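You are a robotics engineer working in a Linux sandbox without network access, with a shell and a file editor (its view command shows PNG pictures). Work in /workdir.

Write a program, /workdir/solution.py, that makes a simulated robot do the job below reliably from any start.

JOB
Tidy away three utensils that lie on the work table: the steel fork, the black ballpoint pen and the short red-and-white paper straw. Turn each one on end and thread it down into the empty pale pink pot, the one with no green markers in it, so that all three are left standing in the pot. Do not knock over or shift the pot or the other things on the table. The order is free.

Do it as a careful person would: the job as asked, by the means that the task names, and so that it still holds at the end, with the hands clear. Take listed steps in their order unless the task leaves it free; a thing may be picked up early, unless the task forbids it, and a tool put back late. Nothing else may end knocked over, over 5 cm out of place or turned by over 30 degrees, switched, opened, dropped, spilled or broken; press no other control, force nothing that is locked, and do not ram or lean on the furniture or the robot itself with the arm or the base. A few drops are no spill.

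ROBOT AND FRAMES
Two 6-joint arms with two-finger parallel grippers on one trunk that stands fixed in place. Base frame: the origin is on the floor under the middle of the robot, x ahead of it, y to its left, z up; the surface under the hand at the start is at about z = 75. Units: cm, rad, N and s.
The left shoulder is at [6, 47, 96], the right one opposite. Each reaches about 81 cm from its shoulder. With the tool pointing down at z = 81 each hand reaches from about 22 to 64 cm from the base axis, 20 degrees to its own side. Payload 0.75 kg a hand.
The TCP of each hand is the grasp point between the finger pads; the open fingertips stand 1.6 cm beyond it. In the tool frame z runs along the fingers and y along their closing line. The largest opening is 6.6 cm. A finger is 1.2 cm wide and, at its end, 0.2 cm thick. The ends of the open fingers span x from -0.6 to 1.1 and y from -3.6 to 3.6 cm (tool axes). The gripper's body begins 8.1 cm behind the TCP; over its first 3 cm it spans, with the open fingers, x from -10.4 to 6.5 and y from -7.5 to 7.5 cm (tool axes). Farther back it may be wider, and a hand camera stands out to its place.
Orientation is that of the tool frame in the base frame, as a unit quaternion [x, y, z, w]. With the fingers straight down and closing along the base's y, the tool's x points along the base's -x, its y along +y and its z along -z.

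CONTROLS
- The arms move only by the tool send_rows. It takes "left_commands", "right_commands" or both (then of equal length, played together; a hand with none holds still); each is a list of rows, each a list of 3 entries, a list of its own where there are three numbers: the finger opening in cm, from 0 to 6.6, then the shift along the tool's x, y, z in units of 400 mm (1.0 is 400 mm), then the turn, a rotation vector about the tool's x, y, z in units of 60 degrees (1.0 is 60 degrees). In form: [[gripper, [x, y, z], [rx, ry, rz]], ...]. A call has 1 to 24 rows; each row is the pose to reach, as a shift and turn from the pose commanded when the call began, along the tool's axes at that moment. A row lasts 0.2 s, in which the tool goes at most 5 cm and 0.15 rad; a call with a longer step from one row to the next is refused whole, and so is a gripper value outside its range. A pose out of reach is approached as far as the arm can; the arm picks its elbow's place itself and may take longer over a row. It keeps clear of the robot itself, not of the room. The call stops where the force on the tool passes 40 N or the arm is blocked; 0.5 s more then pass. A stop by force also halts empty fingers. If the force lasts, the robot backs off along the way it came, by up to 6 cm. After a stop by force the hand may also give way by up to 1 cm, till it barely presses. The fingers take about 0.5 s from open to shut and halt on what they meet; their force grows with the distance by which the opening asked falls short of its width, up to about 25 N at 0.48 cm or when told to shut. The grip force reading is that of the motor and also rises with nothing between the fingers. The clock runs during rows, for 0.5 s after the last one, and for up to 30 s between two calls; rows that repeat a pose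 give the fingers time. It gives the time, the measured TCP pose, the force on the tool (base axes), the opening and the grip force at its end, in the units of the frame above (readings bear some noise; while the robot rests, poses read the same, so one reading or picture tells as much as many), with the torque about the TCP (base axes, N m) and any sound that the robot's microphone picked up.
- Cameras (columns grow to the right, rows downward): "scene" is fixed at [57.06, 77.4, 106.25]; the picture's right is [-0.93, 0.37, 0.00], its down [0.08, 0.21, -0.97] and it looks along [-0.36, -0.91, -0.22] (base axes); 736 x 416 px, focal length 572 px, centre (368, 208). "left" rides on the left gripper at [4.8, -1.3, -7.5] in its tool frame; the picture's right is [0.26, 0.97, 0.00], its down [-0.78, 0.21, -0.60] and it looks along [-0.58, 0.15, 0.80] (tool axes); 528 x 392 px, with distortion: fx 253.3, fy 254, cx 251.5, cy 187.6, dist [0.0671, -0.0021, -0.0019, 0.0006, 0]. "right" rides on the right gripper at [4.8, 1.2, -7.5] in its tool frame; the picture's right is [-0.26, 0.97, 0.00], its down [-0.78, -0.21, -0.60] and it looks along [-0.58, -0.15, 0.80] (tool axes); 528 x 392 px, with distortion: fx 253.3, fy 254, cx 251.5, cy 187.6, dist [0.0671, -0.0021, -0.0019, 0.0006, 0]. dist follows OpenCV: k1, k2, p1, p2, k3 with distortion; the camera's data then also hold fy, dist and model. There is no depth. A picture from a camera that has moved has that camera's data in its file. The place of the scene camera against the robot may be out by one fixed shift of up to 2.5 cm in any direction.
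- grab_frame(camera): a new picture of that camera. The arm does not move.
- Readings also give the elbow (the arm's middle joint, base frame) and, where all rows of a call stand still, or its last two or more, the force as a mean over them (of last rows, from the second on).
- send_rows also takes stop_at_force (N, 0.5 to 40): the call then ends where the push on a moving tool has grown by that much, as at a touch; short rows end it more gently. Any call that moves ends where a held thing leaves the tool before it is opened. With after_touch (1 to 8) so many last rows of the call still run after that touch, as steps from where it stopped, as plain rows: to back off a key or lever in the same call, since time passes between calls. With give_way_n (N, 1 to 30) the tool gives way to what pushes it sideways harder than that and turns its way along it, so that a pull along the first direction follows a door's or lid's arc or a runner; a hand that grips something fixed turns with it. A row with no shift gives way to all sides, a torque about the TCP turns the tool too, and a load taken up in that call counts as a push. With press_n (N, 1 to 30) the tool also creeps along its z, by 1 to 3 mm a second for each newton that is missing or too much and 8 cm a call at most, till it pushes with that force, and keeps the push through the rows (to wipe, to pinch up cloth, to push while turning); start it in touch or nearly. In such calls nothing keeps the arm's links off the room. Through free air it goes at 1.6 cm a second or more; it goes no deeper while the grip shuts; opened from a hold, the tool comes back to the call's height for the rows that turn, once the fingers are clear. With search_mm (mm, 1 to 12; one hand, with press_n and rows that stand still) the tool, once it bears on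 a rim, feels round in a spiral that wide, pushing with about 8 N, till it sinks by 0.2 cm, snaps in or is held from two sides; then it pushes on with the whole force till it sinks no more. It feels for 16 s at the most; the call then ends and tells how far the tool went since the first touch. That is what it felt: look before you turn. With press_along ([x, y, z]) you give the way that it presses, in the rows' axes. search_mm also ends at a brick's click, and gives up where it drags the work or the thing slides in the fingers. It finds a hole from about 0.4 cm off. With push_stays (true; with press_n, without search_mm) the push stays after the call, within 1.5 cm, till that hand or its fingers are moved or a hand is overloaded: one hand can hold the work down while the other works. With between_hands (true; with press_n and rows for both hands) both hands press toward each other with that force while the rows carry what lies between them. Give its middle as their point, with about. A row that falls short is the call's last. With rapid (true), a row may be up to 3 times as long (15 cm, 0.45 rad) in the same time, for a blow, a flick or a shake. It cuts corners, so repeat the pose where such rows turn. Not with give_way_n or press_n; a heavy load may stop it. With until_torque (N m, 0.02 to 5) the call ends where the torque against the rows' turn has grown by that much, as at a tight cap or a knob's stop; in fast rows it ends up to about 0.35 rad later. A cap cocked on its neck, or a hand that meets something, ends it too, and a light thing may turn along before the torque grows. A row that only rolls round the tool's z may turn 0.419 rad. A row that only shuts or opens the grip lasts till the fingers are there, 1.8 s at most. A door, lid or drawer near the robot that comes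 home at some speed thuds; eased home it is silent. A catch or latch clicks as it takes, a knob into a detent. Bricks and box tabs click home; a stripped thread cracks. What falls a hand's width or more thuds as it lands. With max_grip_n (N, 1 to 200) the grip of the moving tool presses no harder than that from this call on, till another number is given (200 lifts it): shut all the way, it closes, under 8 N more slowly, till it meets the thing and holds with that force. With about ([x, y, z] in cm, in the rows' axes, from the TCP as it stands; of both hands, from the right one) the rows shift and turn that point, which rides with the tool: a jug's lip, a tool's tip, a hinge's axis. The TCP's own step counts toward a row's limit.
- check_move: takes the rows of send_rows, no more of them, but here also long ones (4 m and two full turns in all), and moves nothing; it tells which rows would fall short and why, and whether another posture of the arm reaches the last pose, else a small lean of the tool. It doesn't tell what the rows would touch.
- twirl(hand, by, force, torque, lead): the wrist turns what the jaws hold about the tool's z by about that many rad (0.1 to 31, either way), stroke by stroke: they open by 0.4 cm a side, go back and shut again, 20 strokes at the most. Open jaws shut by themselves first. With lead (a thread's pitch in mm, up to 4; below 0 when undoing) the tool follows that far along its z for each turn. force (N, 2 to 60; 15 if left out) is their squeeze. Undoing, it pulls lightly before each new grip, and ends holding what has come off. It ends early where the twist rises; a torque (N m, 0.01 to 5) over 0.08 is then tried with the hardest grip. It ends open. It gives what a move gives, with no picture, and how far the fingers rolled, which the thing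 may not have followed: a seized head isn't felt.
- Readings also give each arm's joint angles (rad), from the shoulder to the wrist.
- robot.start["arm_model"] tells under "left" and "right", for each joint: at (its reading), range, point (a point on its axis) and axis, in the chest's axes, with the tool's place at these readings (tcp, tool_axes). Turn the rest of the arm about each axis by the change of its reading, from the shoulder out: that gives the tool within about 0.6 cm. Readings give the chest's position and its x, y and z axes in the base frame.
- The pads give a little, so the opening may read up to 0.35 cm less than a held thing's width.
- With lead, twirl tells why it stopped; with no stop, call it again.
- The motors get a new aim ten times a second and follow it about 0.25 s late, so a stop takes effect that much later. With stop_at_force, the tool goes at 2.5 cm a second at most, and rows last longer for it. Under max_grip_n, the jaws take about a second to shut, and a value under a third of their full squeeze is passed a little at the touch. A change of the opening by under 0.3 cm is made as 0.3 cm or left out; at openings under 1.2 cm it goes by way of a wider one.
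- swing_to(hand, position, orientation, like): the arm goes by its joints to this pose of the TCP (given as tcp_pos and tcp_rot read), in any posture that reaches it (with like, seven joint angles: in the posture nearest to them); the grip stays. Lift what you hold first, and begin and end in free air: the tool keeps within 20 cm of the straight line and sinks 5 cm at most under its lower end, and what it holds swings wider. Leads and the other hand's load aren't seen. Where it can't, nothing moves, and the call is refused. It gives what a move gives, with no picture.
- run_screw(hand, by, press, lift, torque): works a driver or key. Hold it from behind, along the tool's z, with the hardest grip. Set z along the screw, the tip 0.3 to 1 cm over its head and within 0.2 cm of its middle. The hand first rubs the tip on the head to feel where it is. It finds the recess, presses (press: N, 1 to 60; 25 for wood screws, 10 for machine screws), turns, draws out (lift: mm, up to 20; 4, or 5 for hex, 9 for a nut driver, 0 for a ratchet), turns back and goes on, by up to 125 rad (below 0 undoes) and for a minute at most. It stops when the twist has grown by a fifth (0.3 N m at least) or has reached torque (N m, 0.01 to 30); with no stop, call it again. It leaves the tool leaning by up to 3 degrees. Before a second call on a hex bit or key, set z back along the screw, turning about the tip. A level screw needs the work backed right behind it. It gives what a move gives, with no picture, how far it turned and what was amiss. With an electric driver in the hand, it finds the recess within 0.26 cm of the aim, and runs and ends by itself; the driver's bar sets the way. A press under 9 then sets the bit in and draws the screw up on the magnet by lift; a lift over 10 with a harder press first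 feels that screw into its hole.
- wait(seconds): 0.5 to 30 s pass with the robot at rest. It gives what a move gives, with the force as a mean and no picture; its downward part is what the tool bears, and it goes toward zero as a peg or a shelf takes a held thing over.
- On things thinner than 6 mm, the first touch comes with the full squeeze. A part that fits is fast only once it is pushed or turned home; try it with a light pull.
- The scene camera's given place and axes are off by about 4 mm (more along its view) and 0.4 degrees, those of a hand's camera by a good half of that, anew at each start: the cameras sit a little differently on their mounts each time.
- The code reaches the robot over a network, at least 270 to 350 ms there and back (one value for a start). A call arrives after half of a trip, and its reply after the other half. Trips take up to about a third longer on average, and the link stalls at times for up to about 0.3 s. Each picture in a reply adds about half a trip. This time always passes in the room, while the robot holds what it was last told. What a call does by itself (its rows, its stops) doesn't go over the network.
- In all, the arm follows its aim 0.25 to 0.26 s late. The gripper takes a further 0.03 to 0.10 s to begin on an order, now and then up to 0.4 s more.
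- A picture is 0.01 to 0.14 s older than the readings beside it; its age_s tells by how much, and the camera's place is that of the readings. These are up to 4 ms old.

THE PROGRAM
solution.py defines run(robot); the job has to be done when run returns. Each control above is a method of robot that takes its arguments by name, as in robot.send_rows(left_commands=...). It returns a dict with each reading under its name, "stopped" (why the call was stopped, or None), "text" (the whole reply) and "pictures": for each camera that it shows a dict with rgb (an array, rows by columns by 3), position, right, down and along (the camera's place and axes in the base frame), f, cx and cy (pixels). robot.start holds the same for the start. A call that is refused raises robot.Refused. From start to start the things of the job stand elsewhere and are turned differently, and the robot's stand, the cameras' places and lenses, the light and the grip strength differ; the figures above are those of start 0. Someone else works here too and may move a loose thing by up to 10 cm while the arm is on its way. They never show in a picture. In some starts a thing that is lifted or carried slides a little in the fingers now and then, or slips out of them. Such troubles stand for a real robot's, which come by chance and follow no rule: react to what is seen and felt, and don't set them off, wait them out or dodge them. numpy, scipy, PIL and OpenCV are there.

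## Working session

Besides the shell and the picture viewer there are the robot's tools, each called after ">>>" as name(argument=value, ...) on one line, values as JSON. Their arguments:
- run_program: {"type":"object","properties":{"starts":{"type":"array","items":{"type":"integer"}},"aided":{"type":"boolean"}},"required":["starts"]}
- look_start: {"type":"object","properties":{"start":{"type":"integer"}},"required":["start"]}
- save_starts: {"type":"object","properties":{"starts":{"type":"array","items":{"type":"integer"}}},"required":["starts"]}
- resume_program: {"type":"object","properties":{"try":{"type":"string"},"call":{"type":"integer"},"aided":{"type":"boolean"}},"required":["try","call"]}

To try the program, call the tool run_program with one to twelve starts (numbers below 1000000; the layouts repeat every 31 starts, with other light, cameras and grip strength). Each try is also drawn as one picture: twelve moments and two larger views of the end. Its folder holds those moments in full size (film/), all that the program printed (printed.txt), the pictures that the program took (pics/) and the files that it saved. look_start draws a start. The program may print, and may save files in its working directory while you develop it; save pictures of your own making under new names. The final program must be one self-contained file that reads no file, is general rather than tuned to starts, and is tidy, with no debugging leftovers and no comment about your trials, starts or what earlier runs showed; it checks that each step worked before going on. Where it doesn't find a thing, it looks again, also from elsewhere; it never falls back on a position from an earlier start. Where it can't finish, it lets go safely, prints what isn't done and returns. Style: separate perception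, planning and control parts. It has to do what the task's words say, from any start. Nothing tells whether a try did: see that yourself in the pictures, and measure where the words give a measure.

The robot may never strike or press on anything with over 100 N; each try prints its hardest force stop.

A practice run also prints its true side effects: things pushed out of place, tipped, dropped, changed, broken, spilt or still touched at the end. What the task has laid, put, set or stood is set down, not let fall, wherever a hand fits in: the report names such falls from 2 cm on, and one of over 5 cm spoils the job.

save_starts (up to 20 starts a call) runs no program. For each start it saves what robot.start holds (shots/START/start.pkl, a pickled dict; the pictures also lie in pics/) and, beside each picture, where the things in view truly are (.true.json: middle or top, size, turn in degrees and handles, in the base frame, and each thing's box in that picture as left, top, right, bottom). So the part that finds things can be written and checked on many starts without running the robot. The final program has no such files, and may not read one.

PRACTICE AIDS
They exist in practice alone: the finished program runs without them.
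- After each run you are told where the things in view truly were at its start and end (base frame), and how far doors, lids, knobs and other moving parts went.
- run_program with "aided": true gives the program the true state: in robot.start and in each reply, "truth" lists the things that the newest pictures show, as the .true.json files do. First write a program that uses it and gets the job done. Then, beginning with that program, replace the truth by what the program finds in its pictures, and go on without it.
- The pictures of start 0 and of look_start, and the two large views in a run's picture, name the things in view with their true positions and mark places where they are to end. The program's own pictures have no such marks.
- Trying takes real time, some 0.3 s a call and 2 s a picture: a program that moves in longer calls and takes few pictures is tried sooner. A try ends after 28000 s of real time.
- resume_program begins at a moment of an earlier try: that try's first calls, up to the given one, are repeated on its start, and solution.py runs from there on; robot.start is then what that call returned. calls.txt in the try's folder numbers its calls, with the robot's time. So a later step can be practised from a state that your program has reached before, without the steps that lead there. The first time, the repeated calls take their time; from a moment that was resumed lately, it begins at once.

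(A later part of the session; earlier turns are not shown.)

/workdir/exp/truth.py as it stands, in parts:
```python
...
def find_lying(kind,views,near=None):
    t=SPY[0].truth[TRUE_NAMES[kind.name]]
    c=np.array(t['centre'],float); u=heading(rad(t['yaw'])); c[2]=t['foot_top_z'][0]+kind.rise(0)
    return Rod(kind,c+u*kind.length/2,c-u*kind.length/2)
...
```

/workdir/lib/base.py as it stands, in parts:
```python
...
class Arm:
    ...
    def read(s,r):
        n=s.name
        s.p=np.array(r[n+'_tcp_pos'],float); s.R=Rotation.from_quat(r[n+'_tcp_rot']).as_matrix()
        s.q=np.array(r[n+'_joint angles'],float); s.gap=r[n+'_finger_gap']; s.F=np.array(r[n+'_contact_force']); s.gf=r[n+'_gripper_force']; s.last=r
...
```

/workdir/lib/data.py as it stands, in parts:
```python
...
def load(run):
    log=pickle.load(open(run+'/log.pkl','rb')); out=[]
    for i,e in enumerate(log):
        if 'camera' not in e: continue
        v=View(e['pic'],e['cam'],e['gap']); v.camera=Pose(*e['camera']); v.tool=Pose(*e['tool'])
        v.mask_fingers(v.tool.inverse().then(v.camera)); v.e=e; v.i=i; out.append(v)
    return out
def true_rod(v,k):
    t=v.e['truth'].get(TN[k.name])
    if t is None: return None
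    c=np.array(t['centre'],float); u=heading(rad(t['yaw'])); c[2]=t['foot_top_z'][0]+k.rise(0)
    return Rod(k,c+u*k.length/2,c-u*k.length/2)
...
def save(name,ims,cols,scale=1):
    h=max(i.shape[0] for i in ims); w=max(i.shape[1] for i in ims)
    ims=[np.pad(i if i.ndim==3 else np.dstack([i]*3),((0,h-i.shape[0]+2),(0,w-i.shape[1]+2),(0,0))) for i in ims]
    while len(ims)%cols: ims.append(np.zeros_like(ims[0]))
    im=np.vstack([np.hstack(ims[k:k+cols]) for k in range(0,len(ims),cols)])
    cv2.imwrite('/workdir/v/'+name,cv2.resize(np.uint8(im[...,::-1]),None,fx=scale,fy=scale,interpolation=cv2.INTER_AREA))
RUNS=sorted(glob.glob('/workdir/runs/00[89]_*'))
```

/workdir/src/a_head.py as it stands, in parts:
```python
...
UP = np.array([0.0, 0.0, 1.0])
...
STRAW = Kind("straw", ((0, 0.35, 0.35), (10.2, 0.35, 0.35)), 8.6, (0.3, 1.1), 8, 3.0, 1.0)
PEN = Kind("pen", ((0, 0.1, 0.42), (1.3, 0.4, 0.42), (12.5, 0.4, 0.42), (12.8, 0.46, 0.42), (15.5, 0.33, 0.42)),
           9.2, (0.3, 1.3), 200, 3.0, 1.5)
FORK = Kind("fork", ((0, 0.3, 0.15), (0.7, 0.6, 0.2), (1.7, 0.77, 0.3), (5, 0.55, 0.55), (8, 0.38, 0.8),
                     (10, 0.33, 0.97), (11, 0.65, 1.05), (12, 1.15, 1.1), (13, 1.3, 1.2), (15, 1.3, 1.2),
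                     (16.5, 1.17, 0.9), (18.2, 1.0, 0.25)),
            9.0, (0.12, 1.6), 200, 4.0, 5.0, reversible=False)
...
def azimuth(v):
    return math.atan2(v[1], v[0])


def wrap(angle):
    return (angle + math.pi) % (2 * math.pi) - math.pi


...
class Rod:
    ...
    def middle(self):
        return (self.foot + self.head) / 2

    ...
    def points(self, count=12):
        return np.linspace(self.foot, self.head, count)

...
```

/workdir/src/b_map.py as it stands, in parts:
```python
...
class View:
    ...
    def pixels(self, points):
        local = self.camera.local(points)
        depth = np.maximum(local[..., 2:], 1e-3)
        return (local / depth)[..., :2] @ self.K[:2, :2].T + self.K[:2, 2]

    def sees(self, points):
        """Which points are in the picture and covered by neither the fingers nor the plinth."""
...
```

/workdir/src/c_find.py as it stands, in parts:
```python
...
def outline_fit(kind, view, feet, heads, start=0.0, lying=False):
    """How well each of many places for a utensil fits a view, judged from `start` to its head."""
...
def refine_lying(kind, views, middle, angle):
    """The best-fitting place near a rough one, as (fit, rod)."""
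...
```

```bash
cd /workdir; python - <<'E'
import glob,re,numpy as np
for run in sorted(glob.glob('runs/00[89]_*')):
    out=run[-7:]
    for l in open(run+'/notes.txt'):
        if ' grasp ' in l: out+='\n    '+' '.join(l.split()[2:6])+' '+(' '.join(l.split()[8:]))
        m=re.search(r'(closed|lifted|standoff|mouth|in) gap (\S+) true-pred\(tool\) \[(.*)\] tilt (\S+) pred (\S+)',l)
        if m:
            d=np.array(m.group(3).split(),float)
            if m.group(1) in('lifted','standoff','in'): out+=' | %s g%.2f (%4.1f %4.1f %4.1f) %+3d'%(m.group(1)[:2],float(m.group(2)),*d,float(m.group(4))-abs(float(m.group(5))))
        if 'STOPPED' in l: out+=' STOP'
    print(out)
E
```

```text
_start0
    straw left lean 40  | li g0.68 (-0.0 -0.1  0.2)  +0 | st g0.68 (-0.1  0.3  0.2)  +0 | in g0.68 (-0.2  0.4  0.2)  +0
    pen left lean 40  | li g0.70 ( 0.2  0.2  0.1)  +2 | st g0.68 ( 0.2  0.2 -0.1)  +0 | in g0.68 ( 0.3  0.3 -0.1)  +0
    fork right lean 30  | li g1.27 ( 0.0 -0.2 -0.0)  -5 | st g1.27 (-0.2  0.1 -0.1)  -5 | in g1.25 (-0.1  0.0 -0.2)  -5
_start3
    straw left lean 25  | li g0.68 (-0.4  0.8 -0.1)  +2 | st g0.68 (-0.7 -0.2 -0.2)  +0 | in g0.68 (-0.5 -0.2 -0.2)  -1
    pen left lean 35  | li g0.74 (-0.1 -0.5  0.1) +18 | st g0.74 ( 0.1 -0.2 -0.5)  +2 | in g0.74 ( 0.3 -0.3 -0.5)  +1
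    fork right lean 10 shift | li g1.15 ( 0.3  0.2  0.6)  -9
    fork right lean 30  | li g1.30 (-0.0  0.4  0.0)  -5 | st g1.27 (-0.3 -0.4  0.0)  -6 | in g1.27 (-0.3 -0.5 -0.1)  -5
start32
    straw left lean 40  | li g0.65 (-0.2  0.0 -0.0)  +0 | st g0.65 ( 0.6 -0.0 -0.1)  +0 | in g0.65 ( 0.6  0.0  0.0)  +0
    pen left lean 35  | li g0.68 ( 0.0 -0.3 -0.1)  +0 | st g0.68 ( 0.2 -0.1 -0.0)  +0 | in g0.68 ( 0.3 -0.1  0.1)  +0
    fork right lean 30  | li g0.80 ( 0.0  0.0 -0.2)  +2 | st g0.80 ( 0.8  0.3 -0.3) -13 | in g0.78 ( 0.8  0.2 -0.2) -14
start35
    straw left lean 40  | li g0.65 (-0.1 -0.2 -0.1) +44 | st g0.65 (-0.8 -0.2  0.2)  +8 | in g0.65 (-0.6 -0.2  0.2)  +3
    pen left lean 35  | li g0.68 (-0.1 -0.2  0.0)  +1 | st g0.68 ( 0.1 -0.2 -0.4)  +0 | in g0.68 ( 0.4 -0.2 -0.5)  +0
    fork right lean 30  | li g1.29 ( 0.0  0.3 -0.1)  -4 STOP
    fork right lean 30  | li g1.18 ( 0.2  0.3  0.2)  -2 | st g1.03 (-0.2 -0.2 -0.1)  -6 | in g1.03 (-0.1 -0.3 -0.2)  -6
start36
    straw left lean 25  | li g0.66 (-0.1 -0.3 -0.1) +40 | st g0.66 ( 0.5 -0.0  0.1) +11 | in g0.66 ( 0.5 -0.1  0.2)  +4
    pen left lean 30  | li g0.70 (-0.1 -0.1  0.1)  +5 | st g0.70 ( 0.6  0.1  0.1)  +1 | in g0.70 ( 0.7 -0.1  0.2)  +0
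    fork left lean 35  | li g0.82 ( 0.2 -0.1  0.2)  -5 | st g0.82 ( 0.7  0.2  0.1)  -4 | in g0.82 ( 0.9  0.1  0.1)  -5
start37
    straw left lean 35  | li g0.67 (-0.2 -0.3 -0.1)  +2 | st g0.67 ( 0.0  0.1 -0.1)  +0 | in g0.67 ( 0.1  0.2 -0.2)  -1
    pen left lean 35  | li g0.74 ( 0.1  0.2  0.1) +18 | st g0.74 (-0.0  0.3  0.4)  +2 | in g0.73 (-0.1  0.1  0.5)  +1
    fork right lean 35  | li g1.21 (-0.1 -0.2 -0.2)  -4 | st g1.20 ( 0.2 -0.0 -0.5)  -5 | in g1.20 ( 0.2 -0.1 -0.3)  -5
start38
    straw left lean 40  | li g0.65 (-0.2 -0.1 -0.2)  +0 | st g0.65 (-0.5 -0.2  0.3)  +5 | in g0.65 (-0.4 -0.0  0.2)  +5
    pen left lean 40  | li g0.65 ( 0.1 -0.7  0.1)  +9 | st g0.65 ( 0.3 -0.3 -0.2) +17 | in g0.65 ( 0.6 -0.2 -0.1) +23
    fork left lean 40  | li g1.37 (-0.0  0.3 -0.1)  -5 | st g1.37 (-0.4 -0.2 -0.1)  -6 | in g1.29 (-0.4  0.4 -0.1)  -6
start41
    straw right lean 40  | li g0.70 (-0.1  0.3 -0.1)  +1 | st g0.70 (-0.5 -0.1  0.0)  -1 | in g0.70 (-0.5  0.0 -0.1)  +0
    pen right lean 35  | li g0.67 (-0.1 -0.1 -0.1)  +1 | st g0.67 (-0.3  0.1 -0.2)  +0 | in g0.67 (-0.3  0.1 -0.3)  +0
    fork right lean 20 shift | li g0.84 ( 0.1  0.3  0.3)  -5
    fork right lean 35  | li g1.23 ( 0.1 -0.3 -0.0)  -4 | st g1.20 (-0.1  0.1 -0.0)  -5 | in g1.20 (-0.1  0.1 -0.1)  -6
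start47
    straw left lean 35  | li g0.67 (-0.3  0.3 -0.1)  +1 | st g0.67 (-1.1 -0.2  0.3)  +1 | in g0.67 (-1.0 -0.3  0.2)  +0
    pen left lean 35  | li g0.68 (-0.1 -0.4 -0.0)  +0 | st g0.68 (-0.7 -0.4  0.2)  +0 | in g0.68 (-0.6 -0.5  0.1)  +0
    fork right lean 20 shift | li g1.16 ( 0.3  0.2  0.6)  -9
    fork right lean 35  | li g1.46 ( 0.0  0.2 -0.0)  -4 | st g1.44 (-0.7 -0.4  0.1)  -5 | in g1.43 (-0.5 -0.3 -0.0)  -5
start48
    straw right lean 40  | li g0.66 (-0.0 -0.1 -0.2)  +0 | st g0.66 ( 0.1 -0.1  0.1)  +0 | in g0.66 ( 0.1  0.1  0.1)  +0
    pen right lean 20  | li g0.66 ( 0.1 -0.3 -0.1)  +0 | st g0.66 ( 0.4 -0.1  0.1)  +1 | in g0.66 ( 0.4  0.1  0.2)  +1
    fork right lean 20 shift | li g0.86 (-0.0 -0.2  0.2)  -5
    fork right lean 35  STOP
    fork right lean 35  STOP
    fork right lean 30  STOP
    fork right lean 25  | li g1.01 (-0.0  0.3  0.1)  -3 | st g1.01 ( 0.2 -0.2  0.2)  -5 | in g0.90 ( 0.3  0.1  0.1) -10
start51
    straw left lean 20 shift | li g0.67 (-0.1 -0.4  0.0)  +2
    straw left lean 40 
    straw left lean 40  | li g0.70 (-0.0 -0.1  0.1) +46 | st g0.70 ( 0.1  0.1 -0.2)  +9 | in g0.70 ( 0.1  0.1 -0.3)  +4
    pen left lean 35  | li g0.67 (-0.1 -0.1 -0.0)  +1 | st g0.67 (-0.1  0.0 -0.2)  +0 | in g0.67 ( 0.0  0.1 -0.2)  +0
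    fork left lean 40  | li g1.19 ( 0.2 -0.3 -0.0)  -3 | st g1.16 ( 0.1  0.0  0.1)  -5 | in g1.16 ( 0.2  0.1  0.0)  -5
start56
    straw right lean 40  | li g0.67 (-0.2  0.0 -0.3)  +0 | st g0.67 ( 1.1 -0.2 -0.5)  +0 | in g0.67 ( 1.1 -0.4 -0.3)  +0
    pen left lean 35  | li g0.67 ( 0.2 -0.3  0.1)  +1 | st g0.67 ( 0.3 -0.4  0.3)  +0 | in g0.67 ( 0.2 -0.3  0.4)  +0
    fork right lean 25  | li g0.73 ( 0.1  0.5 -0.1)  -5 | st g0.73 ( 1.3 -0.0 -0.2)  -6 | in g0.73 ( 1.2 -0.3  0.1)  -5
start57
    straw left lean 40  | li g0.70 (-0.3 -0.4  0.0)  +0 | st g0.70 ( 0.6 -0.2 -0.2)  +0 | in g0.70 ( 0.5 -0.0 -0.0)  +0
    pen left lean 35  | li g0.67 (-0.1 -0.1 -0.0)  +1 | st g0.67 ( 0.0 -0.3  0.1)  +0 | in g0.67 ( 0.0 -0.1  0.4)  +0
    fork right lean 30  | li g1.04 (-0.0  0.0 -0.1)  -5 | st g1.01 ( 0.4  0.1 -0.2)  -5 | in g1.01 ( 0.5  0.1  0.0)  -5
start61
    straw right lean 40  | li g0.67 (-0.2  0.3 -0.2)  +2 | st g0.67 ( 0.6 -0.7 -0.7)  -1 | in g0.67 ( 0.7 -0.7 -0.8)  -1
    pen left lean 40  | li g0.76 ( 0.2  0.8  0.2) +32 | st g0.76 (-0.1 -0.6  0.5)  +5 | in g0.76 (-0.1 -0.7  0.5)  +2
    fork right lean 30  | li g1.18 ( 0.2  0.6 -0.1)  -5 | st g1.18 ( 0.0 -0.8  0.1)  -4 | in g1.15 ( 0.1 -0.8 -0.0)  -7
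```

```bash
cd /workdir; cat > lib/t11.py <<'E'
exec(open('lib/data.py').read())
K={k.name:k for k in (STRAW,PEN,FORK)}; ims=[]
for run in RUNS:
    V=load(run); out=run[-7:]
    for i,v in enumerate(V):
        if v.e.get('tag')=='closed':
            k=K[v.e['kind']]; look,ab=V[i-2],V[i-1]; t=true_rod(look,k)
            f=find_lying(k,[look],t.middle)
            if not f: out+=' | none'; continue
            r=f[0][1]; fit,q=refine_lying(k,[ab],r.middle[:2],azimuth(-r.footward)); d=q.middle-r.middle; u=r.footward
            low=np.array([0,0,75.1-r.foot[2]])
            out+=' | %s %.2f/%.2f see %.1f %5.2f %5.2f %4.1f'%(k.name[0],outline_fit(k,ab,(r.foot+low)[None],(r.head+low)[None],lying=True)[0],fit,ab.sees(r.points(30)).mean(),d@u,d@np.cross(UP,u),math.degrees(wrap(azimuth(q.footward)-azimuth(u))))
            if run in RUNS[:4]:
                im=ab.rgb.copy(); im[ab.clear==0]//=2
                for p in ab.pixels(r.points(12)): cv2.circle(im,tuple(int(a) for a in np.clip(p,-99,999)),2,(0,255,0),-1)
                ims.append(im)
    print(out)
save('a.png',ims[:12],4,0.7)
E
python lib/t11.py
```

```text
_start0 | s 0.92/1.06 see 1.0 -1.06 -0.08 -0.2 | p 0.96/0.96 see 0.9 -0.95 -0.02  0.2 | f 0.80/0.83 see 0.8 -0.17  0.09  1.4
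_start3 | s 0.82/1.17 see 1.0 -0.19  0.18  0.1 | p 0.84/0.98 see 0.8  0.16  0.11  1.8 | f 0.33/0.39 see 0.5 -0.02 -0.07  0.5 | f 0.91/0.93 see 0.8 -0.19 -0.00  0.1
start32 | s 1.07/1.12 see 1.0 -0.25  0.08  0.7 | p 0.89/0.91 see 0.9  0.53 -0.03  0.1 | f 0.79/0.81 see 0.7  0.01 -0.04 -1.2
start35 | s 0.46/0.50 see 0.5 -0.10  0.15 -1.3 | p 0.69/0.81 see 0.7  1.05 -0.10 -0.0 | f 0.77/0.86 see 0.8 -0.00 -0.12 -0.6 | f 0.69/0.88 see 0.8 -0.00  0.16  2.6
start36 | s 0.45/0.73 see 0.5  1.20 -0.03  2.6 | p 0.54/0.79 see 0.8 -1.09 -0.15 -0.6 | f 0.83/0.87 see 0.7  0.13 -0.04  0.2
start37 | s 0.70/1.03 see 1.0  0.66 -0.11 -0.8 | p 0.65/0.69 see 0.6 -0.02 -0.13 -0.1 | f 0.29/0.77 see 0.7 -0.07 -0.47 -1.7
start38 | s 0.85/1.16 see 1.0 -0.15 -0.18  0.9 | p 0.67/0.89 see 0.8 -0.30  0.17 -1.6 | f 0.69/0.85 see 0.8 -0.33  0.09 -0.7
start41 | s 1.15/1.19 see 1.0 -0.27 -0.02 -0.1 | p 0.89/0.95 see 0.8 -0.34  0.11 -0.5 | f 0.70/0.76 see 0.7 -0.48  0.12  1.4 | f 0.56/0.77 see 0.7 -0.06  0.26 -0.5
start47 | s 0.94/1.01 see 1.0 -0.24 -0.01 -0.2 | p 0.96/0.98 see 0.9 -0.24  0.03 -0.1 | f 0.36/0.39 see 0.5 -0.27  0.05  0.0 | f 0.68/0.91 see 0.8 -0.57  0.19  0.0
start48 | s 1.12/1.13 see 1.0  0.05 -0.05  0.1 | p 0.67/0.68 see 0.6 -0.12 -0.05 -0.8 | f 0.71/0.77 see 0.7 -0.55  0.01  1.3 | f 0.31/0.71 see 0.7  0.07  0.57  1.3 | f 0.60/0.67 see 0.7 -0.04 -0.03 -2.1 | f 0.66/0.71 see 0.7  0.10 -0.04 -2.0 | f 0.06/0.12 see 0.4  1.59 -0.28  0.5
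start51 | s 0.87/1.09 see 0.8 -0.15  0.21 -1.8 | s 0.93/1.01 see 1.0  0.92  0.01 -0.2 | p 0.88/0.93 see 0.9 -0.69 -0.07 -1.0 | f 0.64/0.88 see 0.8 -0.31  0.15  0.4
start56 | s 1.11/1.22 see 1.0  0.49 -0.04 -0.2 | p 0.98/0.98 see 0.9 -0.73 -0.14  0.2 | f 0.44/0.76 see 0.7  0.24 -0.27 -1.8
start57 | s 0.79/1.00 see 1.0 -0.22 -0.22 -0.1 | p 0.80/0.95 see 0.9  0.49 -0.12 -0.6 | f 0.70/0.74 see 0.7  0.12 -0.04 -1.5
start61 | s 1.14/1.22 see 1.0 -0.04 -0.15  0.1 | p 0.86/0.97 see 0.9 -1.06 -0.12 -1.0 | f 0.61/0.88 see 0.8 -0.34  0.22  0.2
```

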